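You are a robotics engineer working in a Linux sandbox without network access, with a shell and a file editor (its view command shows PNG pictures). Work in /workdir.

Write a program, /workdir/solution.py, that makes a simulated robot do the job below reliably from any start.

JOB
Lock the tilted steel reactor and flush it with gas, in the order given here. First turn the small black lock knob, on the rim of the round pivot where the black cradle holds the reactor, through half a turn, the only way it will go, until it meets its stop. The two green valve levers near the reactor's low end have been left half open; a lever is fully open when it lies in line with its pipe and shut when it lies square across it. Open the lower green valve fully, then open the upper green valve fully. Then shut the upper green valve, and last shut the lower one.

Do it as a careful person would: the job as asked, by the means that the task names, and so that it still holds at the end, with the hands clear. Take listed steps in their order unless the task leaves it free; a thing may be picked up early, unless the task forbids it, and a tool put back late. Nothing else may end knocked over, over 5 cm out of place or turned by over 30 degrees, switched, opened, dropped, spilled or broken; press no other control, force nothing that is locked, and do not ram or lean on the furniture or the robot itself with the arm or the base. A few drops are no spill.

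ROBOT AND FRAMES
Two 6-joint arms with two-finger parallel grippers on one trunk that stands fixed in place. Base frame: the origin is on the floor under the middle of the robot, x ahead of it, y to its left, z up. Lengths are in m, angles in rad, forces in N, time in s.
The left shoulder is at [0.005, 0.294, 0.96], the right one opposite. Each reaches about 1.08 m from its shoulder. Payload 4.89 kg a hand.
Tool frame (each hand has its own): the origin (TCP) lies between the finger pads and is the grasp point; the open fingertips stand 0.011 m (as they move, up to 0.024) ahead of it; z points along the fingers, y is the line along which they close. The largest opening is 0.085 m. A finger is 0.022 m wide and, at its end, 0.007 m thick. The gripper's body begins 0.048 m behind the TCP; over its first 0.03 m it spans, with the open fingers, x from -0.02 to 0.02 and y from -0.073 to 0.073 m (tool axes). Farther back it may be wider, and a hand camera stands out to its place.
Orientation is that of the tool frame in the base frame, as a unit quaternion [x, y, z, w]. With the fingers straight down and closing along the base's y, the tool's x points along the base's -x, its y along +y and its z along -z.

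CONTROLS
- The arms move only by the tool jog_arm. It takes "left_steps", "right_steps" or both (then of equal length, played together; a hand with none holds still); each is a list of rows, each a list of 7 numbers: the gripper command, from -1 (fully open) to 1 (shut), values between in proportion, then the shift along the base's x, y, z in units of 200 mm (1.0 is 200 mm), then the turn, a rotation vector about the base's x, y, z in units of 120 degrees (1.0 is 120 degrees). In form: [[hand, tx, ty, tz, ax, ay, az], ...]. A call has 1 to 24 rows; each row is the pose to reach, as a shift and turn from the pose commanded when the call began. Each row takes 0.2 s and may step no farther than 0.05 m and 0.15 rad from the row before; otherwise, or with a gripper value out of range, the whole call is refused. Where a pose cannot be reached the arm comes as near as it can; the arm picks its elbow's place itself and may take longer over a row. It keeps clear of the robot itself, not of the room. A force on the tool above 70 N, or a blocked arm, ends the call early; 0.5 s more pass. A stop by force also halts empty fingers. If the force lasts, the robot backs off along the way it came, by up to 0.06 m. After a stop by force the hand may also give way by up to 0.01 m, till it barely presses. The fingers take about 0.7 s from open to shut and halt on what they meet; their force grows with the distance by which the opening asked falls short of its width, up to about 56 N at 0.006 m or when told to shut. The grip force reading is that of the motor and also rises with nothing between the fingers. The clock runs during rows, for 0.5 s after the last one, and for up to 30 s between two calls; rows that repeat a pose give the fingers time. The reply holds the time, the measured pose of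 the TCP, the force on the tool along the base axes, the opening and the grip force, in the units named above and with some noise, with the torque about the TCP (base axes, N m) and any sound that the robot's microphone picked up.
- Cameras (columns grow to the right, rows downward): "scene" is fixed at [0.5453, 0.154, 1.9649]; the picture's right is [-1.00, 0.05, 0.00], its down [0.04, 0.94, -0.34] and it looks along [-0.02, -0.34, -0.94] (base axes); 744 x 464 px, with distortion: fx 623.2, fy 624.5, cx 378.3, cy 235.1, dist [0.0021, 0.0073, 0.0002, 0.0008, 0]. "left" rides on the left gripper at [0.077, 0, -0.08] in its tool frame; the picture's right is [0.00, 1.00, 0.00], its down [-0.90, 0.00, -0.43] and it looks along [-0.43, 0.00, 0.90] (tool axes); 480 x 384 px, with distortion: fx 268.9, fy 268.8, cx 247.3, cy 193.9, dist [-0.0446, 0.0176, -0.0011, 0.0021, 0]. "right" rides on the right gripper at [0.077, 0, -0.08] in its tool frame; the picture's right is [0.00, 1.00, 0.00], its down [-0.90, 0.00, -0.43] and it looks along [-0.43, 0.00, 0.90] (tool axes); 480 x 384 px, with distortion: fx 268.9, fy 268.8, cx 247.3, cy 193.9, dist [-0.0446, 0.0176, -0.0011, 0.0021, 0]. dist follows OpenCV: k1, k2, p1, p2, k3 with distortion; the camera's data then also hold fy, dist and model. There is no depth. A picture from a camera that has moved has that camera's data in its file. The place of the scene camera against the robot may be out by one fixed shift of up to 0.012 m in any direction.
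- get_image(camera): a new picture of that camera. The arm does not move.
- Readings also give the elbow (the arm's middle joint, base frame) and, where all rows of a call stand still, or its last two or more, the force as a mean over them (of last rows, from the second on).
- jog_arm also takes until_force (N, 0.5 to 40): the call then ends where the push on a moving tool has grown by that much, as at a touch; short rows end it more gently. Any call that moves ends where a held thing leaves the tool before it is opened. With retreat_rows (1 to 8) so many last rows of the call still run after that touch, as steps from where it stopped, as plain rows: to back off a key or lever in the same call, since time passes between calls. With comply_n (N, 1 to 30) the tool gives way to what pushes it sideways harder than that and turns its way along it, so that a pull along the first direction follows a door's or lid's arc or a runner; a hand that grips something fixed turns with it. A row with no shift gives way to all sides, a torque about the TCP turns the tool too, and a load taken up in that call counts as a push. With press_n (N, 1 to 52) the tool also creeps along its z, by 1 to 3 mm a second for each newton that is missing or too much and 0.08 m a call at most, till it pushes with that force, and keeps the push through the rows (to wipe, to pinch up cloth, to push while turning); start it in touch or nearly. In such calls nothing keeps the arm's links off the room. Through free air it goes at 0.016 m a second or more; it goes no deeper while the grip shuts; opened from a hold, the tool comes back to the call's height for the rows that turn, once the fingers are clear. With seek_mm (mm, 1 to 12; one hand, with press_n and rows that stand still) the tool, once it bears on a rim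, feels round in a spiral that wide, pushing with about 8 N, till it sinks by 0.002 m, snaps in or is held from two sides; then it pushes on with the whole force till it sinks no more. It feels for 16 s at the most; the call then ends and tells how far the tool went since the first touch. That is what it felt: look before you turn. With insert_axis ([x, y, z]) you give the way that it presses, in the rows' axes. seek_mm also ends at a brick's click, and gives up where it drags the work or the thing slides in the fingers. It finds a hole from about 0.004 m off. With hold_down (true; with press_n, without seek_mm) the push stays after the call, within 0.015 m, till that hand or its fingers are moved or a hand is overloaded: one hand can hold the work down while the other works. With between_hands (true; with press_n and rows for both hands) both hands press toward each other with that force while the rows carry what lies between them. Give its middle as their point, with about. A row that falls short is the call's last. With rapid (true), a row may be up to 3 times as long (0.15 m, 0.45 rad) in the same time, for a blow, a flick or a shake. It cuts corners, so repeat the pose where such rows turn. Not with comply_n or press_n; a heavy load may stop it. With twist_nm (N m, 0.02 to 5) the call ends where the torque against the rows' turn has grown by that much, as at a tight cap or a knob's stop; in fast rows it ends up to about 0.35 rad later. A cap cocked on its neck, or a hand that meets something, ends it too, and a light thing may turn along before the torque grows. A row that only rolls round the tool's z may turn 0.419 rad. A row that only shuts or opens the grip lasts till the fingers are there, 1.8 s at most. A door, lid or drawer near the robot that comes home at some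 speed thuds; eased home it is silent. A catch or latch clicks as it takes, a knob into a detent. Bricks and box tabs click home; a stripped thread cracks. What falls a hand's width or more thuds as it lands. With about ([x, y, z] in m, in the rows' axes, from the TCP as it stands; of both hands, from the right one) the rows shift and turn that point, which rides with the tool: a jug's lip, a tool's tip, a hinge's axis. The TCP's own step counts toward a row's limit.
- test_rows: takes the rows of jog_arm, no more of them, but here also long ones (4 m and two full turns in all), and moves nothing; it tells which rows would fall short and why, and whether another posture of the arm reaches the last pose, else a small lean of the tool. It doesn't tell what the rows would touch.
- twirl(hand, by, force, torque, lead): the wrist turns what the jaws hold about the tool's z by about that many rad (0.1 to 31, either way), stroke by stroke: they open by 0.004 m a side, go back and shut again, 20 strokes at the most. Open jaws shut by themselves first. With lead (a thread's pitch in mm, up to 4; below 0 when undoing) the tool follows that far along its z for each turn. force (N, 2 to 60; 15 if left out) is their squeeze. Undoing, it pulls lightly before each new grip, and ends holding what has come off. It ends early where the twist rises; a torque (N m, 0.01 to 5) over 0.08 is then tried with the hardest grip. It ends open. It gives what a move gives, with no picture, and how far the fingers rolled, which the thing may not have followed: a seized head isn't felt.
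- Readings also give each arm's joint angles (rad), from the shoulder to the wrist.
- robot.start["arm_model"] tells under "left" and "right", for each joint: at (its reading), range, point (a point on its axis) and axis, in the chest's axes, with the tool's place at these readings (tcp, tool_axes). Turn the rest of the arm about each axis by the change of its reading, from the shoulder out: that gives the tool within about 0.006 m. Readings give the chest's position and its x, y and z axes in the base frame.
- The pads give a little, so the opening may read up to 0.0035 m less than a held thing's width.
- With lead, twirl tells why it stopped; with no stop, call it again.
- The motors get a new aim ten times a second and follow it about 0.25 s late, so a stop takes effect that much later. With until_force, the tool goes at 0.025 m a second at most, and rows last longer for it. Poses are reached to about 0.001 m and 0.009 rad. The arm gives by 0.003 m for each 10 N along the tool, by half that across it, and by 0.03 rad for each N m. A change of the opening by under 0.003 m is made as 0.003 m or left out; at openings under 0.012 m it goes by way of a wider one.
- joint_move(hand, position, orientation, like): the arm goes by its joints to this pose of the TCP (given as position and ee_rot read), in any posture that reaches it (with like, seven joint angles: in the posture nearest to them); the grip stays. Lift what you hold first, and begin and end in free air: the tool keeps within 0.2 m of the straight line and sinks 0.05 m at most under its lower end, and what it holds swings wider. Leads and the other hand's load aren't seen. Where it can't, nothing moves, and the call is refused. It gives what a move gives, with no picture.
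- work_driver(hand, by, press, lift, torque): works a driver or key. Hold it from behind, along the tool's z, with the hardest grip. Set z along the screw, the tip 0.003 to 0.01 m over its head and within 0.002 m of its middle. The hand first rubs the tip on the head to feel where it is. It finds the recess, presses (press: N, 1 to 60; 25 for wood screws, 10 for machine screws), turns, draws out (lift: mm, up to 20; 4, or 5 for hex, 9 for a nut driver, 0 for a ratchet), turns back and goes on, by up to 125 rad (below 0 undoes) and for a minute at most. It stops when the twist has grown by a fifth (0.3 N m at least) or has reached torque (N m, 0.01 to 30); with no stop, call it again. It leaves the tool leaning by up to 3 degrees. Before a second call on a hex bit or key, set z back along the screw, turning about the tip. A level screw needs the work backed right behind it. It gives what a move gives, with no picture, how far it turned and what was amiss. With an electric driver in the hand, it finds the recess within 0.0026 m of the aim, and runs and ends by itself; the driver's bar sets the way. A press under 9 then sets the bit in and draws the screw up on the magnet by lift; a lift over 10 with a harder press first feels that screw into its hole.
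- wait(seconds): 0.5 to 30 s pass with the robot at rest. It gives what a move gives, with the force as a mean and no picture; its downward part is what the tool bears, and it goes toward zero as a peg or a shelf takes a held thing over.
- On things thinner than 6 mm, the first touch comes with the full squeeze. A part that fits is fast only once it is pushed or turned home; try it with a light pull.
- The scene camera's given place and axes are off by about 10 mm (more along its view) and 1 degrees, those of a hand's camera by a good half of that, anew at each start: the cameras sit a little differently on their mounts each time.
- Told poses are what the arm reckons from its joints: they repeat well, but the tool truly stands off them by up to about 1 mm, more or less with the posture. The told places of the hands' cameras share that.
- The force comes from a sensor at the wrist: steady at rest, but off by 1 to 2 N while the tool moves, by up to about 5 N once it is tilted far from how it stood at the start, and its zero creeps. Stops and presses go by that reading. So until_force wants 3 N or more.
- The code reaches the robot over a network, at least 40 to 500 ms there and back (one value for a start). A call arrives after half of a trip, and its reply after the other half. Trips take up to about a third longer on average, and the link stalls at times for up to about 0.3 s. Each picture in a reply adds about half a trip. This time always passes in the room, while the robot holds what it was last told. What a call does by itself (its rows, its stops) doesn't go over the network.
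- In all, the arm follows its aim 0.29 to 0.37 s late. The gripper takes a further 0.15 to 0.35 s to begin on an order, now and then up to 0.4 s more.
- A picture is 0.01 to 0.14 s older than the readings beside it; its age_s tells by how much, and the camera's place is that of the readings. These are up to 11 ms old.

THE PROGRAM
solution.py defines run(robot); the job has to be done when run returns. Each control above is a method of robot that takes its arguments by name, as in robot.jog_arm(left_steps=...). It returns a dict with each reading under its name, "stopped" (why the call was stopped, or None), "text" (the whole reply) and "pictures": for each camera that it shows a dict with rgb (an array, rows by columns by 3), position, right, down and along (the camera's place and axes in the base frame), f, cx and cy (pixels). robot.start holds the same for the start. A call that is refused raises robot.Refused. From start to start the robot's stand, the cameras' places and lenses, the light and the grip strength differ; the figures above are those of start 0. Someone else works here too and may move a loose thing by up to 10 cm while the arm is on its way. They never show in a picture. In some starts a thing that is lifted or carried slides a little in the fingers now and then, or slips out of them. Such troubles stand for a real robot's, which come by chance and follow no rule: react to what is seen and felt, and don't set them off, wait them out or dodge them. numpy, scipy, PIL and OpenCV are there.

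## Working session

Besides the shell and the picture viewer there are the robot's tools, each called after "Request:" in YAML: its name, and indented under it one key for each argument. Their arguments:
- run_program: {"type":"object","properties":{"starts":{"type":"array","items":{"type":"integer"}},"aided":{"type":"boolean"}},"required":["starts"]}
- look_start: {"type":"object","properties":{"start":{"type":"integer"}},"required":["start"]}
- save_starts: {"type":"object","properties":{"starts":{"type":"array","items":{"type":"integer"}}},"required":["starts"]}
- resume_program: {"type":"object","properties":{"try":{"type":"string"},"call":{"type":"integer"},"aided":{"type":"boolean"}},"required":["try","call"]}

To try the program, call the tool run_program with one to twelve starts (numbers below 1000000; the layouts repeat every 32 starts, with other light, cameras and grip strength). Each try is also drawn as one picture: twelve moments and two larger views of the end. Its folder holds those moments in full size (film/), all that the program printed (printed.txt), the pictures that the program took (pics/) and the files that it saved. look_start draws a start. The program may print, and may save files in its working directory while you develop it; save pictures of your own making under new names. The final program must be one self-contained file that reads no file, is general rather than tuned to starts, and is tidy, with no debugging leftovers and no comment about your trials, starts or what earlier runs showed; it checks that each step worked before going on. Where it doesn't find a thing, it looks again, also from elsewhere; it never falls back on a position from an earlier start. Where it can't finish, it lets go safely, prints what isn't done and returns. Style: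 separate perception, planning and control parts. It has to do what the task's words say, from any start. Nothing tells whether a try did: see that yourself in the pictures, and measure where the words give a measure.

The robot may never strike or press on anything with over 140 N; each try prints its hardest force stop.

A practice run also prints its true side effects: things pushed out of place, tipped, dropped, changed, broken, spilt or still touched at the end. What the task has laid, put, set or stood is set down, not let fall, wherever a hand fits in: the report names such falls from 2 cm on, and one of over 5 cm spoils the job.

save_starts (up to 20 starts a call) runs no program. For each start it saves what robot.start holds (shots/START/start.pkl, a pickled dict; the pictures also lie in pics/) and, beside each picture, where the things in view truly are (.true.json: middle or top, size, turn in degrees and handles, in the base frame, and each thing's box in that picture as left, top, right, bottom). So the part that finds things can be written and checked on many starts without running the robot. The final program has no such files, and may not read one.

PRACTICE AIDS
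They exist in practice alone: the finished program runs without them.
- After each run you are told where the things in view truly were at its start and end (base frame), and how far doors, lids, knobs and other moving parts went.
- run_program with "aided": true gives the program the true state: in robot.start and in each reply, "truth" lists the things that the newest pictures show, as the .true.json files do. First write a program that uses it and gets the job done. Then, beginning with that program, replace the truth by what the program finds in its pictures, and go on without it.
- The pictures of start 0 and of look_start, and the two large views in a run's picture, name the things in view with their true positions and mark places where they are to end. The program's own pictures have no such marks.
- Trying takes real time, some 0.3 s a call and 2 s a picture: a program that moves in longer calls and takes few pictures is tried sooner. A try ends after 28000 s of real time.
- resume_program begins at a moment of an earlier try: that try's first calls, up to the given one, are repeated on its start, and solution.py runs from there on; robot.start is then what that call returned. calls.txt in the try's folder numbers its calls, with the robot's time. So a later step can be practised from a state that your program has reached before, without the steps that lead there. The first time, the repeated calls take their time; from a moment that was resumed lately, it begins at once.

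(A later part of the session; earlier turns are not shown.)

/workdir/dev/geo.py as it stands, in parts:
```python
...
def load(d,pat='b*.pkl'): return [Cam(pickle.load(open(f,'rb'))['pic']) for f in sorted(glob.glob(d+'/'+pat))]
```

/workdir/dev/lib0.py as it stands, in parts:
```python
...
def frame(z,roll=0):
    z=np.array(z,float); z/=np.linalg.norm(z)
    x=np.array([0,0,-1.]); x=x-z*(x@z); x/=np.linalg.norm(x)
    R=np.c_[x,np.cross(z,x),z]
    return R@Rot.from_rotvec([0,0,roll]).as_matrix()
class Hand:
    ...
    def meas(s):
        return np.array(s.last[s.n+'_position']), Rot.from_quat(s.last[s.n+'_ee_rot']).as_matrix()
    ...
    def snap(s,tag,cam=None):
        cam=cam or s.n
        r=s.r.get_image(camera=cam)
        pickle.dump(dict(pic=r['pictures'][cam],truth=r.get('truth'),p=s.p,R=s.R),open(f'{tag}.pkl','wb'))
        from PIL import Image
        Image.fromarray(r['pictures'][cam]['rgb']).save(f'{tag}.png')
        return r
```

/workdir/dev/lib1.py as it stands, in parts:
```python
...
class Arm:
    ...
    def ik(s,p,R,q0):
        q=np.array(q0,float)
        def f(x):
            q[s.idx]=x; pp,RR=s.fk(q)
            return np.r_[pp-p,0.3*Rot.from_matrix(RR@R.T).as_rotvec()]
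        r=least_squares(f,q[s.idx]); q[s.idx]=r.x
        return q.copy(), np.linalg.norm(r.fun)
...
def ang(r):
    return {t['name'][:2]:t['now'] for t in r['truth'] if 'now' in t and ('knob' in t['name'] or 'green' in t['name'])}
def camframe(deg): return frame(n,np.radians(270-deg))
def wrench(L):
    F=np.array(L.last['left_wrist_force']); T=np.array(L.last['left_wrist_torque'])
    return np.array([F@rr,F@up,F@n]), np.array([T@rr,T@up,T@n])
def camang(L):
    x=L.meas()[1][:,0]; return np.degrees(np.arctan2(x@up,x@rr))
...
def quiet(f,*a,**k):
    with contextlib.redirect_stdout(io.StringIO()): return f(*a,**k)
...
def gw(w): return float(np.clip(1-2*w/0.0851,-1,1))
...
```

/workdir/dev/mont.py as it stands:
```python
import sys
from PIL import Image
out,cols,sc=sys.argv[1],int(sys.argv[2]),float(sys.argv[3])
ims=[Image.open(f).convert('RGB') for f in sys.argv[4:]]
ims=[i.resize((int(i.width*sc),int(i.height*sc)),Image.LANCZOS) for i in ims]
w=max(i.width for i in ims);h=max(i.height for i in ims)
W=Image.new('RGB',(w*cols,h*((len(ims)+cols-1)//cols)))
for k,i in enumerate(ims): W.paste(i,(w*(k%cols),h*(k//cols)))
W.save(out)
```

Request:
resume_program:
  try: "006_start0"
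  call: 59
  aided: true

```text
start 0: the program ran to its end; ended at 110 s after 48 calls; force stops 0; side effects: none; picture: runs/008_start0/film.png
truly, at the start (base frame, m): tilt lock knob middle [0.641, -0.136, 1.234], turned to 180.0 degrees (shut 0.0, open 180.0); lower green vent valve middle [0.709, 0.014, 1.117], turned to 45.0 degrees (shut 0.0, open 90.0); upper green gas valve middle [0.694, -0.044, 1.205], turned to 45.0 degrees (shut 0.0, open 90.0); cream water tube middle [0.629, 0.238, 1.261]; blue gas tube middle [0.681, 0.211, 1.418]; white water tube middle [0.68, 0.22, 1.269]; white sensor tube middle [0.662, -0.099, 1.298]; transmitter cable middle [0.69, -0.139, 1.288]; thin white tube middle [0.705, 0.145, 1.219]; red mains switch middle [0.697, 0.319, 1.246], turned to 0.0 degrees (shut 0.0, open 90.0); black sensor cable middle [0.668, -0.119, 1.165]; black mains lead middle [0.74, 0.144, 1.225]; grey data cable middle [0.722, 0.138, 1.15]; white pump hose middle [0.612, 0.482, 1.311]; level pump switch middle [0.716, 0.32, 1.172], turned to -12.0 degrees (shut -12.0, open 12.0)
truly, at the end (base frame, m): tilt lock knob middle [0.641, -0.136, 1.234], turned to 4.2 degrees (shut 0.0, open 180.0); lower green vent valve middle [0.709, 0.014, 1.117], turned to 45.0 degrees (shut 0.0, open 90.0); upper green gas valve middle [0.694, -0.044, 1.205], turned to 45.0 degrees (shut 0.0, open 90.0); white sensor tube middle [0.662, -0.099, 1.298]; transmitter cable middle [0.69, -0.139, 1.288]; black sensor cable middle [0.668, -0.119, 1.165]; flow meter cable middle [0.684, -0.189, 1.055]; steel reactor middle [0.811, -0.246, 1.256], turned to -2.9 degrees (shut -4.0, open 8.0); white thermocouple wire middle [0.597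, -0.189, 1.011]; trace heater lead middle [0.667, -0.344, 1.046]; thin white tube middle [0.705, 0.145, 1.219]; black mains lead middle [0.74, 0.144, 1.225]; grey data cable middle [0.722, 0.138, 1.15]; sampler ring pin middle [0.762, -0.089, 0.946], slid to -0.0 (shut 0.0, open 0.014); black valve cable middle [0.93, -0.08, 1.378]; black sample valve wheel middle [0.656, -0.533, 1.115], turned to 0.0 degrees (shut 0.0, open 180.0)
truly, parts that move: tilt lock knob turns from 0 (shut) to 180 (open) degrees: 180 at the start, 4.2 to 180 on the way, 4.2 at the end; lower green vent valve turns from 0 (shut) to 90 (open) degrees: 45 at the start, 45 to 45 on the way, 45 at the end; upper green gas valve turns from 0 (shut) to 90 (open) degrees: 45 at the start, 45 to 45 on the way, 45 at the end; red mains switch turns from 0 (shut) to 90 (open) degrees: 0 at the start, 0 to 0 on the way, 0 at the end; level pump switch turns from -12 (shut) to 12 (open) degrees: -12 at the start, -12 to -12 on the way, -12 at the end; steel reactor turns from -4 (shut) to 8 (open) degrees: -2.9 at the start, -2.9 to -2.9 on the way, -2.9 at the end; red vent line lever turns from 0 (shut) to 80 (open) degrees: 0 at the start, 0 to 0 on the way, 0 at the end; sampler ring pin slides from 0 (shut) to 14 (open) mm: -0 at the start, -0 to -0 on the way, -0 at the end
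45.0, 'up': 45.0}  []
b t 72.7 ang 102.2 F [ 1.  -1.7  0.5] T [ 0.19  0.14 -1.15] w 0.0289 56.0 {'ti': 13.4, 'lo': 45.0, 'up': 45.0}  []
b t 74.0 ang 91.7 F [1.  0.7 0.5] T [ 0.24  0.17 -1.09] w 0.0296 55.9 {'ti': 7.4, 'lo': 45.0, 'up': 45.0}  []
b t 75.5 ang 70.5 F [-0.4 -1.4  0.1] T [ 0.2   0.29 -0.43] w 0.0296 55.6 {'ti': 7.4, 'lo': 45.0, 'up': 45.0}  []
   mean [-0.44 -1.44  0.25  0.27  0.55  0.2 ] sd [1.05 0.25 0.22 0.12 0.64 0.14] 0.0296 55.7
c t 81.9 ang 72.8 F [-0.4  0.1  1.1] T [0.15 0.13 1.19] w 0.03 55.6 {'ti': 7.4, 'lo': 45.0, 'up': 45.0}  []
c t 83.0 ang 78.2 F [ 1.8 -1.8  0.2] T [0.25 0.43 0.99] w 0.03 55.9 {'ti': 7.4, 'lo': 45.0, 'up': 45.0}  []
c t 84.1 ang 83.3 F [ 1.8 -2.1  0.5] T [ 0.19 -0.03  0.87] w 0.03 55.6 {'ti': 7.5, 'lo': 45.0, 'up': 45.0}  []
c t 85.2 ang 88.8 F [ 1.1 -1.7  0.1] T [ 0.13 -0.11  0.68] w 0.0296 56.1 {'ti': 7.5, 'lo': 45.0, 'up': 45.0}  []
c t 86.5 ang 98.1 F [ 4.1 -1.7  0.9] T [0.24 0.19 1.17] w 0.0289 55.6 {'ti': 7.6, 'lo': 45.0, 'up': 45.0}  []
c t 87.8 ang 107.6 F [ 3.5 -1.7  0.5] T [ 0.44 -0.3   1.25] w 0.0292 55.7 {'ti': 13.5, 'lo': 45.0, 'up': 45.0}  []
c t 89.2 ang 118.2 F [-1.  -1.6  0.2] T [ 0.31 -0.04  0.98] w 0.03 56.1 {'ti': 13.6, 'lo': 45.0, 'up': 45.0}  []
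c t 90.6 ang 129.0 F [-1.8 -1.8  3. ] T [0.24 0.09 0.6 ] w 0.0296 55.3 {'ti': 13.6, 'lo': 45.0, 'up': 45.0}  []
c t 91.9 ang 138.8 F [-2.6 -1.9  1.6] T [0.04 0.31 0.75] w 0.0292 55.6 {'ti': 13.6, 'lo': 45.0, 'up': 45.0}  []
c t 93.2 ang 148.2 F [-4.3 -1.9  2.2] T [0.39 0.16 1.11] w 0.0292 55.7 {'ti': 21.0, 'lo': 45.0, 'up': 45.0}  []
d t 96.9 ang 41.4 F [ 2.9 -2.1  0.6] T [ 0.19  0.21 -0.66] w 0.03 55.5 {'ti': 4.5, 'lo': 45.0, 'up': 45.0}  []
e t 101.1 ang 89.9 F [ 0.7 -2.3  0.1] T [0.25 0.13 0.08] w 0.0403 0.1 {'ti': 4.5, 'lo': 45.0, 'up': 45.0}  []
time: 109.8
left_position: [0.6294, -0.134, 1.2357]
left_ee_rot: [0.574, -0.417, 0.657, -0.256]
left_wrist_force: [0.2, -1.0, -2.5]
left_mean force: [-0.04, -1.68, -3.01]
left_wrist_torque: [0.02, -0.29, 0.17]
left_gripper_width: 0.0451
left_grip_force: 0.1
left_joint angles: [0.747, 0.461, 0.0, 1.1 4]
right_gripper_width: 0.0851
right_grip_force: 0.1
right_joint angles: [-0.972, -0.599, 0.0, 1.784, 0.738, 0.557, -2.082]
right_elbow: [-0.069, -0.2179, 1.311]
chest position: [0.0002, -0.0001, 0.9599]
chest axes: [[1.0, 0.0, 0.0], [0.0, 1.0, 0.0], [0.0, 0.0, 1.0]]
fingers rolled: 0.995
strokes: 1
f t 109.8 ang 32.7 F [ 0.9 -2.5  0.5] T [0.27 0.17 0.09] w 0.0451 0.1 {'ti': 4.2, 'lo': 45.0, 'up': 45.0}  []
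```

```bash
cd /workdir; head -14 runs/008_start0/printed.txt
```

```text
a t 65.9 ang 120.0 F [ 0.6 -1.8  0.3] T [0.2  0.13 0.08] w 0.0451 0.1 {'ti': 16.3, 'lo': 45.0, 'up': 45.0}  []
a t 68.2 ang 119.9 F [ 1.6 -0.8  0. ] T [-0.46  0.9   0.  ] w 0.03 56.1 {'ti': 16.3, 'lo': 45.0, 'up': 45.0}  []
b t 69.3 ang 116.1 F [ 1.  -1.2  0.5] T [ 0.38  0.   -0.55] w 0.03 55.7 {'ti': 16.2, 'lo': 45.0, 'up': 45.0}  []
b t 70.5 ang 110.8 F [2.2 0.2 0.2] T [ 0.14  0.22 -0.28] w 0.0296 55.3 {'ti': 16.2, 'lo': 45.0, 'up': 45.0}  []
b t 71.5 ang 106.1 F [ 1.8 -1.4  0.3] T [ 0.16  0.15 -0.72] w 0.0289 55.6 {'ti': 16.2, 'lo': 45.0, 'up': 45.0}  []
b t 72.7 ang 102.2 F [ 1.  -1.7  0.5] T [ 0.19  0.14 -1.15] w 0.0289 56.0 {'ti': 13.4, 'lo': 45.0, 'up': 45.0}  []
b t 74.0 ang 91.7 F [1.  0.7 0.5] T [ 0.24  0.17 -1.09] w 0.0296 55.9 {'ti': 7.4, 'lo': 45.0, 'up': 45.0}  []
b t 75.5 ang 70.5 F [-0.4 -1.4  0.1] T [ 0.2   0.29 -0.43] w 0.0296 55.6 {'ti': 7.4, 'lo': 45.0, 'up': 45.0}  []
   mean [-0.44 -1.44  0.25  0.27  0.55  0.2 ] sd [1.05 0.25 0.22 0.12 0.64 0.14] 0.0296 55.7
c t 81.9 ang 72.8 F [-0.4  0.1  1.1] T [0.15 0.13 1.19] w 0.03 55.6 {'ti': 7.4, 'lo': 45.0, 'up': 45.0}  []
c t 83.0 ang 78.2 F [ 1.8 -1.8  0.2] T [0.25 0.43 0.99] w 0.03 55.9 {'ti': 7.4, 'lo': 45.0, 'up': 45.0}  []
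c t 84.1 ang 83.3 F [ 1.8 -2.1  0.5] T [ 0.19 -0.03  0.87] w 0.03 55.6 {'ti': 7.5, 'lo': 45.0, 'up': 45.0}  []
c t 85.2 ang 88.8 F [ 1.1 -1.7  0.1] T [ 0.13 -0.11  0.68] w 0.0296 56.1 {'ti': 7.5, 'lo': 45.0, 'up': 45.0}  []
c t 86.5 ang 98.1 F [ 4.1 -1.7  0.9] T [0.24 0.19 1.17] w 0.0289 55.6 {'ti': 7.6, 'lo': 45.0, 'up': 45.0}  []
```

```bash
cd /workdir; cat >> dev/lib1.py <<'E'
def setup(robot):
    L=Hand(robot,'left'); Rr=Hand(robot,'right')
    quiet(Rr.go,[0.25,-0.42,1.38])
    A=Arm(robot.start,'left')
    P=np.array([0.38,0.06,1.28]); R=frame(n,np.pi)
    q,e=A.ik(P,R,[0.75,0.6,0,2.0,0.9,-2.05,0])
    L.last=robot.joint_move(hand='left',position=P.tolist(),orientation=Rot.from_matrix(R).as_quat().tolist(),like=q.tolist())
    L.p,L.R=P,R
    r=L.snap('c0')
    tr={t['name'][:2]:t for t in r['truth'] if 'knob' in t['name'] or 'green' in t['name']}
    return L,Rr,tr
def roll(L,deg,**k):
    return quiet(L.go,L.p,rv=n*np.radians(deg),**k)
def short(L,tag):
    print(tag,ang(L.snap(tag)).get('ti'),'T%.2f'%(wrench(L)[1][2]-.08),end=' | ')
E
cat > dev/p7.py <<'E'
def run(robot):
    L,Rr,tr=setup(robot)
    K=np.array(tr['ti']['centre'])
    quiet(L.go,K-n*.08,camframe(200),g=gw(.045))
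    quiet(L.go,K-n*.0125,hold=2)
    quiet(L.go,L.p,g=1,hold=2); print('G',L.last['left_grip_force'])
    roll(L,120); short(L,'120')
    roll(L,30); short(L,'150')
    roll(L,60); short(L,'210')
    for rs in (.14,.41,.41):
        quiet(L.go,L.p,g=gw(.04),hold=2); roll(L,-150,rstep=.41)
        quiet(L.go,L.p,g=1,hold=2)
        roll(L,150,rstep=rs); short(L,str(rs))
    print()
E
cat dev/lib0.py dev/lib1.py dev/p7.py > solution.py
```

```text
(no output)
```

Request:
run_program:
  starts: [0,1,2]
  aided: true

```text
start 0: the program ran to its end; ended at 48 s after 27 calls; force stops 0; side effects: tilt lock is still touched; picture: runs/009_start0/film.png
truly, at the start (base frame, m): tilt lock knob middle [0.641, -0.136, 1.234], turned to 180.0 degrees (shut 0.0, open 180.0); lower green vent valve middle [0.709, 0.014, 1.117], turned to 45.0 degrees (shut 0.0, open 90.0); upper green gas valve middle [0.694, -0.044, 1.205], turned to 45.0 degrees (shut 0.0, open 90.0); cream water tube middle [0.629, 0.238, 1.261]; blue gas tube middle [0.681, 0.211, 1.418]; white water tube middle [0.68, 0.22, 1.269]; white sensor tube middle [0.662, -0.099, 1.298]; transmitter cable middle [0.69, -0.139, 1.288]; thin white tube middle [0.705, 0.145, 1.219]; red mains switch middle [0.697, 0.319, 1.246], turned to 0.0 degrees (shut 0.0, open 90.0); black sensor cable middle [0.668, -0.119, 1.165]; black mains lead middle [0.74, 0.144, 1.225]; grey data cable middle [0.722, 0.138, 1.15]; white pump hose middle [0.612, 0.482, 1.311]; level pump switch middle [0.716, 0.32, 1.172], turned to -12.0 degrees (shut -12.0, open 12.0)
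truly, at the end (base frame, m): tilt lock knob middle [0.641, -0.136, 1.234], turned to 0.8 degrees (shut 0.0, open 180.0); lower green vent valve middle [0.709, 0.014, 1.117], turned to 45.0 degrees (shut 0.0, open 90.0); upper green gas valve middle [0.694, -0.044, 1.205], turned to 45.0 degrees (shut 0.0, open 90.0); white sensor tube middle [0.662, -0.099, 1.298]; transmitter cable middle [0.69, -0.139, 1.288]; black sensor cable middle [0.668, -0.119, 1.165]; flow meter cable middle [0.684, -0.189, 1.055]; steel reactor middle [0.811, -0.246, 1.256], turned to -2.9 degrees (shut -4.0, open 8.0); white thermocouple wire middle [0.597, -0.189, 1.011]; trace heater lead middle [0.667, -0.344, 1.046]; thin white tube middle [0.705, 0.145, 1.219]; black mains lead middle [0.74, 0.144, 1.225]; grey data cable middle [0.722, 0.138, 1.15]; red vent line lever middle [0.87, -0.174, 1.059], turned to 0.0 degrees (shut 0.0, open 80.0); sampler ring pin middle [0.762, -0.089, 0.946], slid to -0.0 (shut 0.0, open 0.014); black valve cable middle [0.93, -0.08, 1.378]
truly, parts that move: tilt lock knob turns from 0 (shut) to 180 (open) degrees: 180 at the start, 0.8 to 180 on the way, 0.8 at the end; lower green vent valve turns from 0 (shut) to 90 (open) degrees: 45 at the start, 45 to 45 on the way, 45 at the end; upper green gas valve turns from 0 (shut) to 90 (open) degrees: 45 at the start, 45 to 45 on the way, 45 at the end; red mains switch turns from 0 (shut) to 90 (open) degrees: 0 at the start, 0 to 0 on the way, 0 at the end; level pump switch turns from -12 (shut) to 12 (open) degrees: -12 at the start, -12 to -12 on the way, -12 at the end; level pump cover turns from 0 (shut) to 100 (open) degrees: 0 at the start, 0 to 0 on the way, 0 at the end; steel reactor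 turns from -4 (shut) to 8 (open) degrees: -2.9 at the start, -2.9 to -2.9 on the way, -2.9 at the end; sampler ring pin slides from 0 (shut) to 14 (open) mm: -0 at the start, -0 to -0 on the way, -0 at the end
G 55.7
120 61.8 T-0.21 | 150 33.3 T-0.77 | 210 14.0 T-1.01 | 0.14 4.7 T-0.60 | 0.41 2.1 T-0.69 | 0.41 0.8 T-0.65 |

start 1: the program ran to its end; ended at 56 s after 27 calls; force stops 0; side effects: tilt lock is still touched; picture: runs/009_start1/film.png
truly, at the start (base frame, m): tilt lock knob middle [0.591, -0.086, 1.234], turned to 180.0 degrees (shut 0.0, open 180.0); lower green vent valve middle [0.659, 0.064, 1.117], turned to 45.0 degrees (shut 0.0, open 90.0); upper green gas valve middle [0.644, 0.006, 1.205], turned to 45.0 degrees (shut 0.0, open 90.0); white sensor tube middle [0.612, -0.049, 1.298]; cream water tube middle [0.579, 0.288, 1.261]; transmitter cable middle [0.64, -0.089, 1.288]; blue gas tube middle [0.631, 0.261, 1.418]; white water tube middle [0.63, 0.27, 1.269]; thin white tube middle [0.655, 0.195, 1.219]; black sensor cable middle [0.618, -0.069, 1.165]; black mains lead middle [0.69, 0.194, 1.225]; grey data cable middle [0.672, 0.188, 1.15]; red mains switch middle [0.647, 0.369, 1.246], turned to 0.0 degrees (shut 0.0, open 90.0); white thermocouple wire middle [0.547, -0.139, 1.011]; flow meter cable middle [0.634, -0.139, 1.055]; steel reactor middle [0.761, -0.196, 1.256], turned to -2.9 degrees (shut -4.0, open 8.0)
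truly, at the end (base frame, m): tilt lock knob middle [0.591, -0.086, 1.234], turned to -0.0 degrees (shut 0.0, open 180.0); lower green vent valve middle [0.659, 0.064, 1.117], turned to 45.0 degrees (shut 0.0, open 90.0); upper green gas valve middle [0.644, 0.006, 1.205], turned to 45.0 degrees (shut 0.0, open 90.0); transmitter cable middle [0.64, -0.089, 1.288]; white sensor tube middle [0.612, -0.049, 1.298]; black sensor cable middle [0.618, -0.069, 1.165]; flow meter cable middle [0.634, -0.139, 1.055]; steel reactor middle [0.761, -0.196, 1.256], turned to -2.9 degrees (shut -4.0, open 8.0); white thermocouple wire middle [0.547, -0.139, 1.011]; trace heater lead middle [0.617, -0.294, 1.046]; thin white tube middle [0.655, 0.195, 1.219]; red vent line lever middle [0.82, -0.124, 1.059], turned to 0.0 degrees (shut 0.0, open 80.0); black mains lead middle [0.69, 0.194, 1.225]; grey data cable middle [0.672, 0.188, 1.15]; sampler ring pin middle [0.712, -0.039, 0.946], slid to -0.0 (shut 0.0, open 0.014); black valve cable middle [0.88, -0.03, 1.378]
truly, parts that move: tilt lock knob turns from 0 (shut) to 180 (open) degrees: 180 at the start, -0 to 180 on the way, -0 at the end; lower green vent valve turns from 0 (shut) to 90 (open) degrees: 45 at the start, 45 to 45 on the way, 45 at the end; upper green gas valve turns from 0 (shut) to 90 (open) degrees: 45 at the start, 45 to 45 on the way, 45 at the end; red mains switch turns from 0 (shut) to 90 (open) degrees: 0 at the start, 0 to 0 on the way, 0 at the end; steel reactor turns from -4 (shut) to 8 (open) degrees: -2.9 at the start, -2.9 to -2.9 on the way, -2.9 at the end; level pump switch turns from -12 (shut) to 12 (open) degrees: -12 at the start, -12 to -12 on the way, -12 at the end; level pump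 cover turns from 0 (shut) to 100 (open) degrees: 0 at the start, 0 to 0 on the way, 0 at the end; level pump rotor turns from 0 (shut) to 360 (open) degrees: 0 at the start, 0 to 0 on the way, 0 at the end
G 55.8
120 62.1 T-0.34 | 150 33.6 T-0.99 | 210 17.2 T-0.92 | 0.14 4.4 T-0.77 | 0.41 1.7 T-0.86 | 0.41 -0.0 T-0.92 |

start 2: the program ran to its end; ended at 53 s after 27 calls; force stops 0; side effects: tilt lock is still touched; picture: runs/009_start2/film.png
truly, at the start (base frame, m): tilt lock knob middle [0.641, -0.086, 1.234], turned to 180.0 degrees (shut 0.0, open 180.0); lower green vent valve middle [0.709, 0.064, 1.117], turned to 45.0 degrees (shut 0.0, open 90.0); upper green gas valve middle [0.694, 0.006, 1.205], turned to 45.0 degrees (shut 0.0, open 90.0); cream water tube middle [0.629, 0.288, 1.261]; blue gas tube middle [0.681, 0.261, 1.418]; white sensor tube middle [0.662, -0.049, 1.298]; white water tube middle [0.68, 0.27, 1.269]; transmitter cable middle [0.69, -0.089, 1.288]; thin white tube middle [0.705, 0.195, 1.219]; black sensor cable middle [0.668, -0.069, 1.165]; black mains lead middle [0.74, 0.194, 1.225]; grey data cable middle [0.722, 0.188, 1.15]
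truly, at the end (base frame, m): tilt lock knob middle [0.641, -0.086, 1.234], turned to 1.8 degrees (shut 0.0, open 180.0); lower green vent valve middle [0.709, 0.064, 1.117], turned to 45.0 degrees (shut 0.0, open 90.0); upper green gas valve middle [0.694, 0.006, 1.205], turned to 45.0 degrees (shut 0.0, open 90.0); white sensor tube middle [0.662, -0.049, 1.298]; transmitter cable middle [0.69, -0.089, 1.288]; black sensor cable middle [0.668, -0.069, 1.165]; flow meter cable middle [0.684, -0.139, 1.055]; steel reactor middle [0.811, -0.196, 1.256], turned to -2.9 degrees (shut -4.0, open 8.0); white thermocouple wire middle [0.597, -0.139, 1.011]; trace heater lead middle [0.667, -0.294, 1.046]; thin white tube middle [0.705, 0.195, 1.219]; black mains lead middle [0.74, 0.194, 1.225]; grey data cable middle [0.722, 0.188, 1.15]; red vent line lever middle [0.87, -0.124, 1.059], turned to 0.0 degrees (shut 0.0, open 80.0); black valve cable middle [0.93, -0.03, 1.378]; blue loop tube middle [0.831, -0.105, 0.956]
truly, parts that move: tilt lock knob turns from 0 (shut) to 180 (open) degrees: 180 at the start, 1.8 to 180 on the way, 1.8 at the end; lower green vent valve turns from 0 (shut) to 90 (open) degrees: 45 at the start, 45 to 45 on the way, 45 at the end; upper green gas valve turns from 0 (shut) to 90 (open) degrees: 45 at the start, 45 to 45 on the way, 45 at the end; steel reactor turns from -4 (shut) to 8 (open) degrees: -2.9 at the start, -2.9 to -2.9 on the way, -2.9 at the end; sampler ring pin slides from 0 (shut) to 14 (open) mm: -0 at the start, -0 to -0 on the way, -0 at the end; red vent line lever turns from 0 (shut) to 80 (open) degrees: 0 at the start, 0 to 0 on the way, 0 at the end
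G 53.9
120 62.0 T-0.34 | 150 33.4 T-0.89 | 210 14.9 T-1.02 | 0.14 5.7 T-0.64 | 0.41 2.6 T-0.75 | 0.41 1.8 T-0.77 |
```

```bash
cd /workdir; cat > dev/p8.py <<'E'
def run(robot):
    L=Hand(robot,'left'); L.g=1
    K=np.array([0.641,-0.086,1.234])
    def variant(tag,d=.0125,off=(0,0),g=1,**kw):
        quiet(L.go,L.p,g=gw(.04),hold=2)
        a=camang(L); a=a+360 if a<-100 else a
        quiet(L.go,K-n*.0125,rv=n*np.radians(a+10),rstep=.41)
        quiet(L.go,L.p,g=1,hold=2); roll(L,-250,rstep=.41)
        quiet(L.go,L.p,g=gw(.04),hold=2)
        a0=ang(L.snap('x')).get('ti')
        quiet(L.go,K-n*d+rr*off[0]+up*off[1]); quiet(L.go,L.p,g=g,hold=2)
        try:
            roll(L,300,**kw)
        except robot.Refused as e: print('refused',e)
        print(tag,a0,'->',ang(L.snap('x')).get('ti'),wrench(L)[0].round(1),L.last['stopped'],L.last['time'])
    variant('r.41',rstep=.41)
    variant('rapid.45',rstep=.449,rapid=True)
    variant('rapid1.2',rstep=1.2,rapid=True)
    variant('r.25',rstep=.25)
    variant('d.017',d=.017,rstep=.41)
    variant('d.022',d=.022,rstep=.41)
    variant('off2',off=(.002,0),rstep=.41)
    variant('d.0105',d=.0105,rstep=.41)
    variant('r.41',rstep=.41)
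    quiet(L.go,L.p,g=gw(.04),hold=2); quiet(L.go,L.p-n*.1)
E
cat dev/lib0.py dev/lib1.py dev/p8.py > solution.py
```

```text
(no output)
```

Request:
resume_program:
  try: "009_start2"
  call: 27
  aided: true

```text
start 2: the program crashed; ended at 162 s after 62 calls; force stops 0; side effects: none; picture: runs/010_start2/film.png
truly, at the start (base frame, m): tilt lock knob middle [0.641, -0.086, 1.234], turned to 180.0 degrees (shut 0.0, open 180.0); lower green vent valve middle [0.709, 0.064, 1.117], turned to 45.0 degrees (shut 0.0, open 90.0); upper green gas valve middle [0.694, 0.006, 1.205], turned to 45.0 degrees (shut 0.0, open 90.0); cream water tube middle [0.629, 0.288, 1.261]; blue gas tube middle [0.681, 0.261, 1.418]; white sensor tube middle [0.662, -0.049, 1.298]; white water tube middle [0.68, 0.27, 1.269]; transmitter cable middle [0.69, -0.089, 1.288]; thin white tube middle [0.705, 0.195, 1.219]; black sensor cable middle [0.668, -0.069, 1.165]; black mains lead middle [0.74, 0.194, 1.225]; grey data cable middle [0.722, 0.188, 1.15]
truly, at the end (base frame, m): tilt lock knob middle [0.641, -0.086, 1.234], turned to 1.6 degrees (shut 0.0, open 180.0); lower green vent valve middle [0.709, 0.064, 1.117], turned to 45.0 degrees (shut 0.0, open 90.0); upper green gas valve middle [0.694, 0.006, 1.205], turned to 45.0 degrees (shut 0.0, open 90.0); white sensor tube middle [0.662, -0.049, 1.298]; black sensor cable middle [0.668, -0.069, 1.165]; transmitter cable middle [0.69, -0.089, 1.288]; flow meter cable middle [0.684, -0.139, 1.055]; steel reactor middle [0.811, -0.196, 1.256], turned to -2.9 degrees (shut -4.0, open 8.0); white thermocouple wire middle [0.597, -0.139, 1.011]; trace heater lead middle [0.667, -0.294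, 1.046]; thin white tube middle [0.705, 0.195, 1.219]; black mains lead middle [0.74, 0.194, 1.225]; grey data cable middle [0.722, 0.188, 1.15]; red vent line lever middle [0.87, -0.124, 1.059], turned to 0.0 degrees (shut 0.0, open 80.0); blue loop tube middle [0.831, -0.105, 0.956]; white water tube middle [0.68, 0.27, 1.269]
truly, parts that move: tilt lock knob turns from 0 (shut) to 180 (open) degrees: 180 at the start, 0.1 to 180 on the way, 1.6 at the end; lower green vent valve turns from 0 (shut) to 90 (open) degrees: 45 at the start, 45 to 45 on the way, 45 at the end; upper green gas valve turns from 0 (shut) to 90 (open) degrees: 45 at the start, 45 to 45 on the way, 45 at the end; steel reactor turns from -4 (shut) to 8 (open) degrees: -2.9 at the start, -2.9 to -2.9 on the way, -2.9 at the end; sampler ring pin slides from 0 (shut) to 14 (open) mm: -0 at the start, -0 to -0 on the way, -0 at the end; red vent line lever turns from 0 (shut) to 80 (open) degrees: 0 at the start, 0 to 0 on the way, 0 at the end
r.41 3.9 -> 0.7 [-0.7  1.9  5.5] None 69.3
rapid.45 3.6 -> 0.2 [-3.1  2.   3. ] None 86.8
refused row 1 steps farther than a row can; nothing moved
rapid1.2 2.5 -> 2.5 [0.6 2.1 2. ] None 100.9
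r.25 5.7 -> 3.6 [-1.8  0.4  1.7] None 123.3
d.017 146.5 -> 2.7 [0.1 1.6 2.8] None 142.4
d.022 7.7 -> 1.7 [-1.8  1.8  1.5] None 159.7
Traceback (most recent call last):
  File "solution.py", line 125, in run
    variant('off2',off=(.002,0),rstep=.41)
    ~~~~~~~^^^^^^^^^^^^^^^^^^^^^^^^^^^^^^^
  File "solution.py", line 110, in variant
    quiet(L.go,K-n*.0125,rv=n*np.radians(a+10),rstep=.41)
    ~~~~~^^^^^^^^^^^^^^^^^^^^^^^^^^^^^^^^^^^^^^^^^^^^^^^^
  File "solution.py", line 78, in quiet
    with contextlib.redirect_stdout(io.StringIO()): return f(*a,**k)
                                                           ~^^^^^^^^
  File "solution.py", line 28, in go
    s.last=s.r.jog_arm(**{s.n+'_steps':rows},**kw)
           ~~~~~~~~~~~^^^^^^^^^^^^^^^^^^^^^^^^^^^^
Refused: row 1 steps farther than a row can; nothing moved
```

```bash
cd /workdir; cat >> dev/lib1.py <<'E'
def arc(L,hub,deg,rstep=.1,hold=2,**kw):
    N=int(max(1,np.ceil(abs(np.radians(deg))/rstep))); rows=[]
    for i in range(1,N+1):
        rv=n*np.radians(deg)*i/N; p=hub+Rot.from_rotvec(rv).apply(L.p-hub)
        rows.append([float(v) for v in [L.g,*((p-L.p)/.2),*(rv/(2*np.pi/3))]])
    L.last=L.r.jog_arm(left_steps=rows+[rows[-1]]*hold,**kw)
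    L.p=p; L.R=Rot.from_rotvec(rv).as_matrix()@L.R
    if L.last['stopped']: L.p,L.R=L.meas()
def dirv(a): return rr*np.cos(np.radians(a))+up*np.sin(np.radians(a))
def vrep(L,hub,key,tag,z=None):
    F,T=wrench(L); 
    if z is not None: F=F-z[0]; T=T-z[1]
    d=L.p-hub; tau=T[2]-((d@rr)*F[1]-(d@up)*F[0])
    print(tag,'%.1f'%camang(L),ang(L.snap(tag)).get(key),'F',F.round(1),'Tn %.2f tau %.2f'%(T[2],tau),L.last['left_gripper_width'],L.last['stopped'] or '')
E
cat > dev/p9.py <<'E'
def run(robot):
    L=Hand(robot,'left'); L.g=1; Rr=Hand(robot,'right')
    quiet(L.go,L.p,g=gw(.04),hold=2); quiet(L.go,L.p-n*.1)
    a=camang(L); quiet(L.go,L.p,rv=n*np.radians(a-76),rstep=.41)
    quiet(Rr.go,[0.50,-0.25,1.16],frame([.6,.7,-.45],0))
    W=np.array([0.735,0.01,1.106])
    P=W+dirv(76)*.010-n*.040
    quiet(L.go,P-n*.08,camframe(76),g=gw(.032),hold=2); z=wrench(L)
    vrep(L,W,'lo','v0',z)
    quiet(L.go,P-n*.02,hold=2); vrep(L,W,'lo','v1',z)
    quiet(L.go,P,hold=2); vrep(L,W,'lo','v2',z); L.snap('r0','right')
    quiet(L.go,P,g=1,hold=2); vrep(L,W,'lo','v3',z)
    for i,d in enumerate([4,4,6,10,10,10,4,4,4,4,4]):
        arc(L,W,d); vrep(L,W,'lo',f'o{i}',z)
        if abs(wrench(L)[1][2]-z[1][2])>1.3: break
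    L.snap('r1','right')
    for i,d in enumerate([-10,-10,-20,-20,-20,-15,-5,-5,-5,-5,-5,-5]):
        arc(L,W,d); vrep(L,W,'lo',f's{i}',z)
        if i>2 and abs(wrench(L)[1][2]-z[1][2])>1.3: break
    L.snap('r2','right')
    quiet(L.go,L.p,g=gw(.032),hold=2); vrep(L,W,'lo','v4',z)
    quiet(L.go,L.p-n*.1,hold=2); vrep(L,W,'lo','v5',z)
E
cat dev/lib0.py dev/lib1.py dev/p9.py > solution.py
```

```text
(no output)
```

Request:
resume_program:
  try: "009_start0"
  call: 27
  aided: true

```text
start 0: the program ran to its end; ended at 99 s after 57 calls; force stops 0; side effects: none; picture: runs/011_start0/film.png
truly, at the start (base frame, m): tilt lock knob middle [0.641, -0.136, 1.234], turned to 180.0 degrees (shut 0.0, open 180.0); lower green vent valve middle [0.709, 0.014, 1.117], turned to 45.0 degrees (shut 0.0, open 90.0); upper green gas valve middle [0.694, -0.044, 1.205], turned to 45.0 degrees (shut 0.0, open 90.0); cream water tube middle [0.629, 0.238, 1.261]; blue gas tube middle [0.681, 0.211, 1.418]; white water tube middle [0.68, 0.22, 1.269]; white sensor tube middle [0.662, -0.099, 1.298]; transmitter cable middle [0.69, -0.139, 1.288]; thin white tube middle [0.705, 0.145, 1.219]; red mains switch middle [0.697, 0.319, 1.246], turned to 0.0 degrees (shut 0.0, open 90.0); black sensor cable middle [0.668, -0.119, 1.165]; black mains lead middle [0.74, 0.144, 1.225]; grey data cable middle [0.722, 0.138, 1.15]; white pump hose middle [0.612, 0.482, 1.311]; level pump switch middle [0.716, 0.32, 1.172], turned to -12.0 degrees (shut -12.0, open 12.0)
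truly, at the end (base frame, m): tilt lock knob middle [0.641, -0.136, 1.234], turned to 0.8 degrees (shut 0.0, open 180.0); lower green vent valve middle [0.712, 0.023, 1.116], turned to -0.0 degrees (shut 0.0, open 90.0); upper green gas valve middle [0.694, -0.044, 1.205], turned to 45.0 degrees (shut 0.0, open 90.0); grey data cable middle [0.723, 0.137, 1.15]; thin white tube middle [0.706, 0.145, 1.219]; black sensor cable middle [0.677, -0.112, 1.164]; white thermocouple wire middle [0.597, -0.188, 1.011]; black mains lead middle [0.74, 0.144, 1.225]; trace heater lead middle [0.667, -0.344, 1.046]; flow meter cable middle [0.683, -0.187, 1.052]; blue vent tube middle [0.678, 0.126, 0.918]; cream water tube middle [0.629, 0.238, 1.261]; white water tube middle [0.68, 0.22, 1.269]; white sensor tube middle [0.668, -0.1, 1.298]; white signal wire middle [0.713, 0.027, 0.897]; transmitter cable middle [0.691, -0.14, 1.288]
truly, parts that move: tilt lock knob turns from 0 (shut) to 180 (open) degrees: 180 at the start, 0.8 to 180 on the way, 0.8 at the end; lower green vent valve turns from 0 (shut) to 90 (open) degrees: 45 at the start, -0 to 90 on the way, -0 at the end; upper green gas valve turns from 0 (shut) to 90 (open) degrees: 45 at the start, 45 to 45 on the way, 45 at the end; red mains switch turns from 0 (shut) to 90 (open) degrees: 0 at the start, 0 to 0 on the way, 0 at the end; level pump switch turns from -12 (shut) to 12 (open) degrees: -12 at the start, -12 to -12 on the way, -12 at the end; level pump cover turns from 0 (shut) to 100 (open) degrees: 0 at the start, 0 to 0 on the way, 0 at the end; steel reactor turns from -4 (shut) to 8 (open) degrees: -2.9 at the start, -2.9 to -2.9 on the way, -2.9 at the end; sampler ring pin slides from 0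 (shut) to 14 (open) mm: -0 at the start, -0 to -0 on the way, -0 at the end
v0 74.9 45.0 F [0. 0. 0.] Tn 0.00 tau 0.00 0.0318 
v1 74.9 45.0 F [ 0.3 -0.4 -0.4] Tn -0.01 tau -0.00 0.0318 
v2 74.9 45.0 F [ 0.3 -0.3 -0.4] Tn -0.03 tau -0.03 0.0318 
v3 74.9 45.0 F [-1.8  0.7 -0.7] Tn -0.04 tau -0.06 0.0207 
o0 71.4 48.4 F [-2.   0.  -0.6] Tn -0.25 tau -0.27 0.0207 
o1 67.5 52.2 F [-2.1 -0.6 -0.3] Tn -0.20 tau -0.22 0.0207 
o2 61.2 58.3 F [-0.8 -0.5 -0.9] Tn -0.18 tau -0.18 0.0207 
o3 51.4 67.9 F [-0.9  0.2  0.1] Tn -0.28 tau -0.29 0.0207 
o4 41.6 77.7 F [-0.   0.7  0.1] Tn -0.28 tau -0.29 0.0207 
o5 31.6 87.5 F [-0.2  1.1  0. ] Tn -0.30 tau -0.31 0.0207 
o6 28.5 90.0 F [ 1.1  0.3 -0.6] Tn -0.77 tau -0.77 0.0211 
o7 24.5 90.0 F [1.9 3.3 0.4] Tn -0.86 tau -0.89 0.0215 
o8 21.4 90.0 F [2.3 3.7 0.5] Tn -1.48 tau -1.51 0.0218 
s0 28.5 89.9 F [4.6 2.6 1.2] Tn 0.13 tau 0.13 0.0211 
s1 38.6 80.4 F [2.1 3.8 0.9] Tn 0.07 tau 0.05 0.0207 
s2 58.6 61.1 F [2.5 4.4 0.9] Tn 0.20 tau 0.20 0.0207 
s3 78.6 41.6 F [2.  3.3 0.4] Tn 0.21 tau 0.22 0.0207 
s4 98.5 22.1 F [2.1 3.8 0.2] Tn 0.16 tau 0.19 0.0207 
s5 113.9 7.0 F [ 0.1  5.4 -0.5] Tn 0.16 tau 0.19 0.0207 
s6 118.6 2.4 F [-0.7  4.2 -0.8] Tn 0.19 tau 0.21 0.0207 
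s7 122.3 -0.0 F [-1.5  2.9 -0.4] Tn 0.84 tau 0.84 0.0211 
s8 127.4 -0.0 F [-0.6  5.3  0.2] Tn 0.82 tau 0.85 0.0215 
s9 130.5 -0.0 F [ 0.1  5.8 -0.4] Tn 1.97 tau 2.01 0.0229 
v4 134.0 -0.0 F [ 1.1  2.5 -0.3] Tn 0.05 tau 0.07 0.0314 
v5 134.1 -0.0 F [-0.3 -0.1 -0.4] Tn -0.02 tau -0.02 0.0318
```

```bash
cd /workdir; R=runs/011_start0; python3 dev/mont.py /tmp/m.png 4 1 $R/v0.png $R/v2.png $R/o6.png $R/s7.png $R/r0.png $R/r1.png $R/r2.png $R/v5.png
```

```text
(no output)
```

View /tmp/m.png

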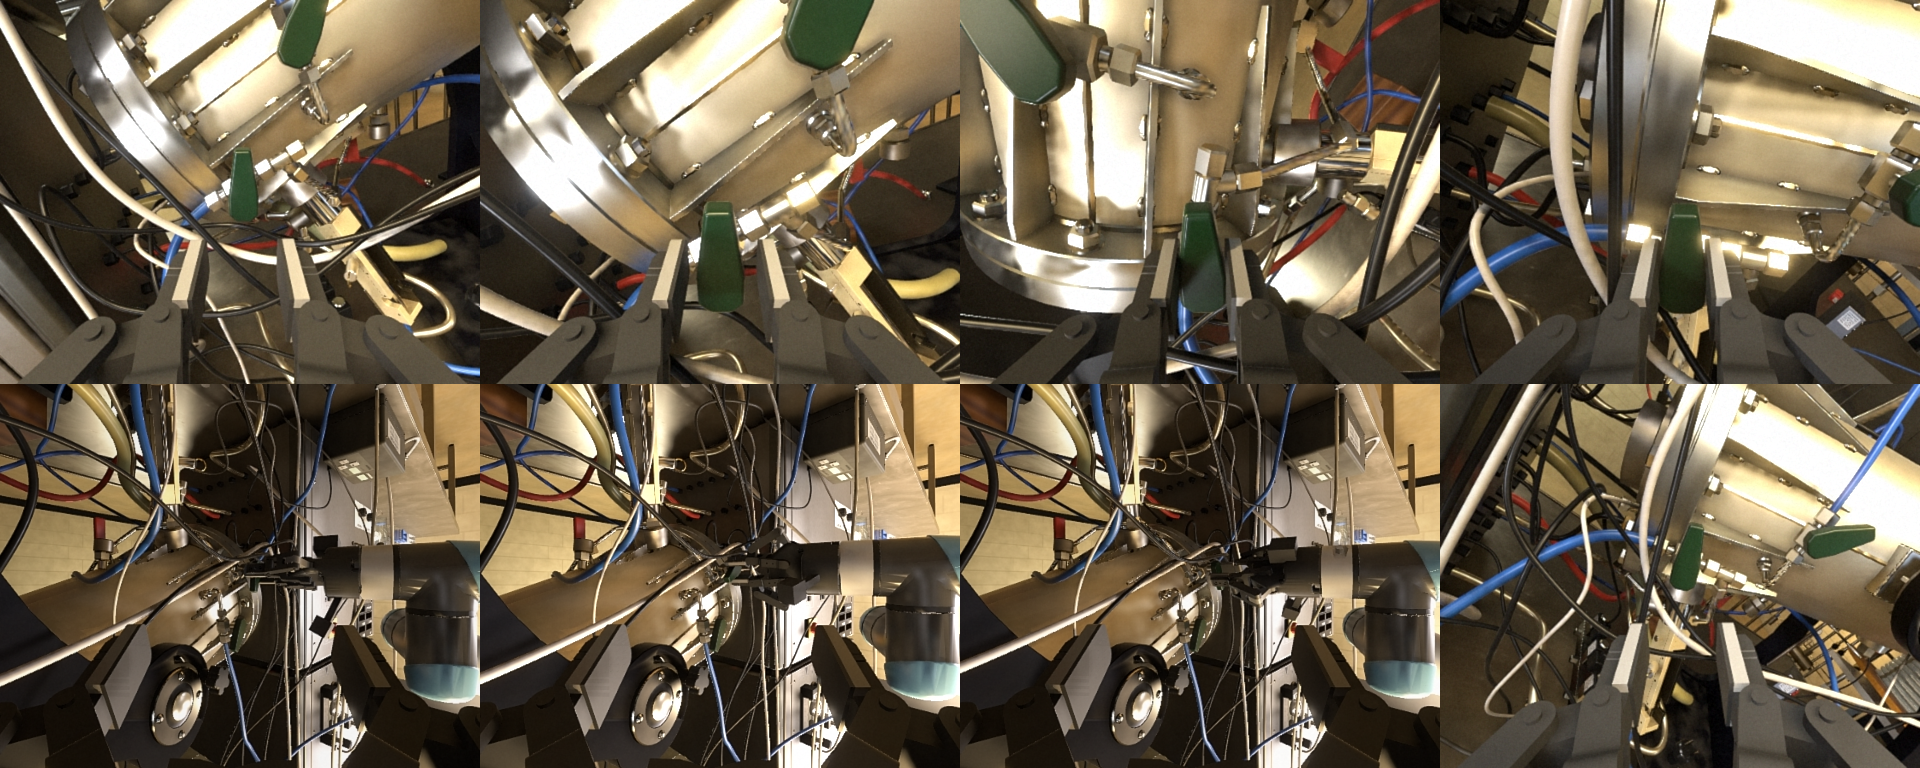

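```bash
cd /workdir; cat > /tmp/a.py <<'E'
import sys; sys.path.insert(0,'dev')
from geo import *
fs=['runs/005_start0/c0.png','runs/009_start1/c0.png','runs/009_start2/c0.png','runs/004_start0/b02.png','runs/006_start0/k3.png','runs/004_start0/b20.png']
o=[]
for f in fs:
    im=cv2.imread(f); a=cv2.GaussianBlur(im.astype(np.float32),(0,0),.7); B_,G,R=a[...,0],a[...,1],a[...,2]
    g=(G-np.maximum(R,B_))/(G+25)
    v=cv2.applyColorMap(np.clip((g+.1)/.4*255,0,255).astype(np.uint8),cv2.COLORMAP_TURBO)
    o.append(np.vstack([im,v]))
cv2.imwrite('/tmp/m.png',cv2.resize(np.hstack(o),None,fx=.7,fy=.7,interpolation=cv2.INTER_AREA))
import json
for s in range(16):
    im=cv2.imread(f'shots/{s}/pics/000_left.png').astype(float); j=json.load(open(f'shots/{s}/pics/000_left.json'))
    print(s,im[60:120,150:330].mean((0,1))[::-1].round(),im[300:380,:80].mean((0,1))[::-1].round(),im.mean((0,1))[::-1].round(),j['f'],j['dist'][0])
E
python3 /tmp/a.py
```

```text
0 [166. 139.  95.] [39. 36. 32.] [113. 100.  76.] 268.9 -0.0446
1 [154. 123.  80.] [41. 35. 30.] [101.  83.  60.] 268.9 -0.0446
2 [155. 123.  83.] [27. 23. 19.] [101.  83.  62.] 268.9 -0.0446
3 [188. 150. 101.] [59. 52. 45.] [117.  96.  69.] 268.9 -0.0446
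4 [154. 136.  93.] [50. 49. 43.] [104.  96.  75.] 268.9 -0.0446
5 [141. 113.  73.] [56. 50. 43.] [99. 82. 59.] 268.9 -0.0446
6 [177. 148. 101.] [62. 57. 51.] [122. 105.  81.] 268.9 -0.0446
7 [117.  97.  66.] [36. 33. 30.] [80. 69. 53.] 268.9 -0.0446
8 [186. 145.  89.] [65. 57. 49.] [135. 111.  77.] 268.9 -0.0446
9 [164. 135.  91.] [58. 52. 47.] [111.  94.  70.] 268.9 -0.0446
10 [163. 129.  79.] [46. 41. 36.] [112.  92.  64.] 268.9 -0.0446
11 [172. 142.  92.] [64. 58. 50.] [120. 102.  75.] 268.9 -0.0446
12 [194. 154. 104.] [65. 56. 48.] [127. 103.  77.] 268.9 -0.0446
13 [141. 110.  67.] [46. 40. 33.] [101.  82.  56.] 268.9 -0.0446
14 [152. 125.  78.] [60. 56. 47.] [102.  87.  62.] 268.9 -0.0446
15 [137. 114.  75.] [45. 42. 37.] [94. 81. 59.] 268.9 -0.0446
```

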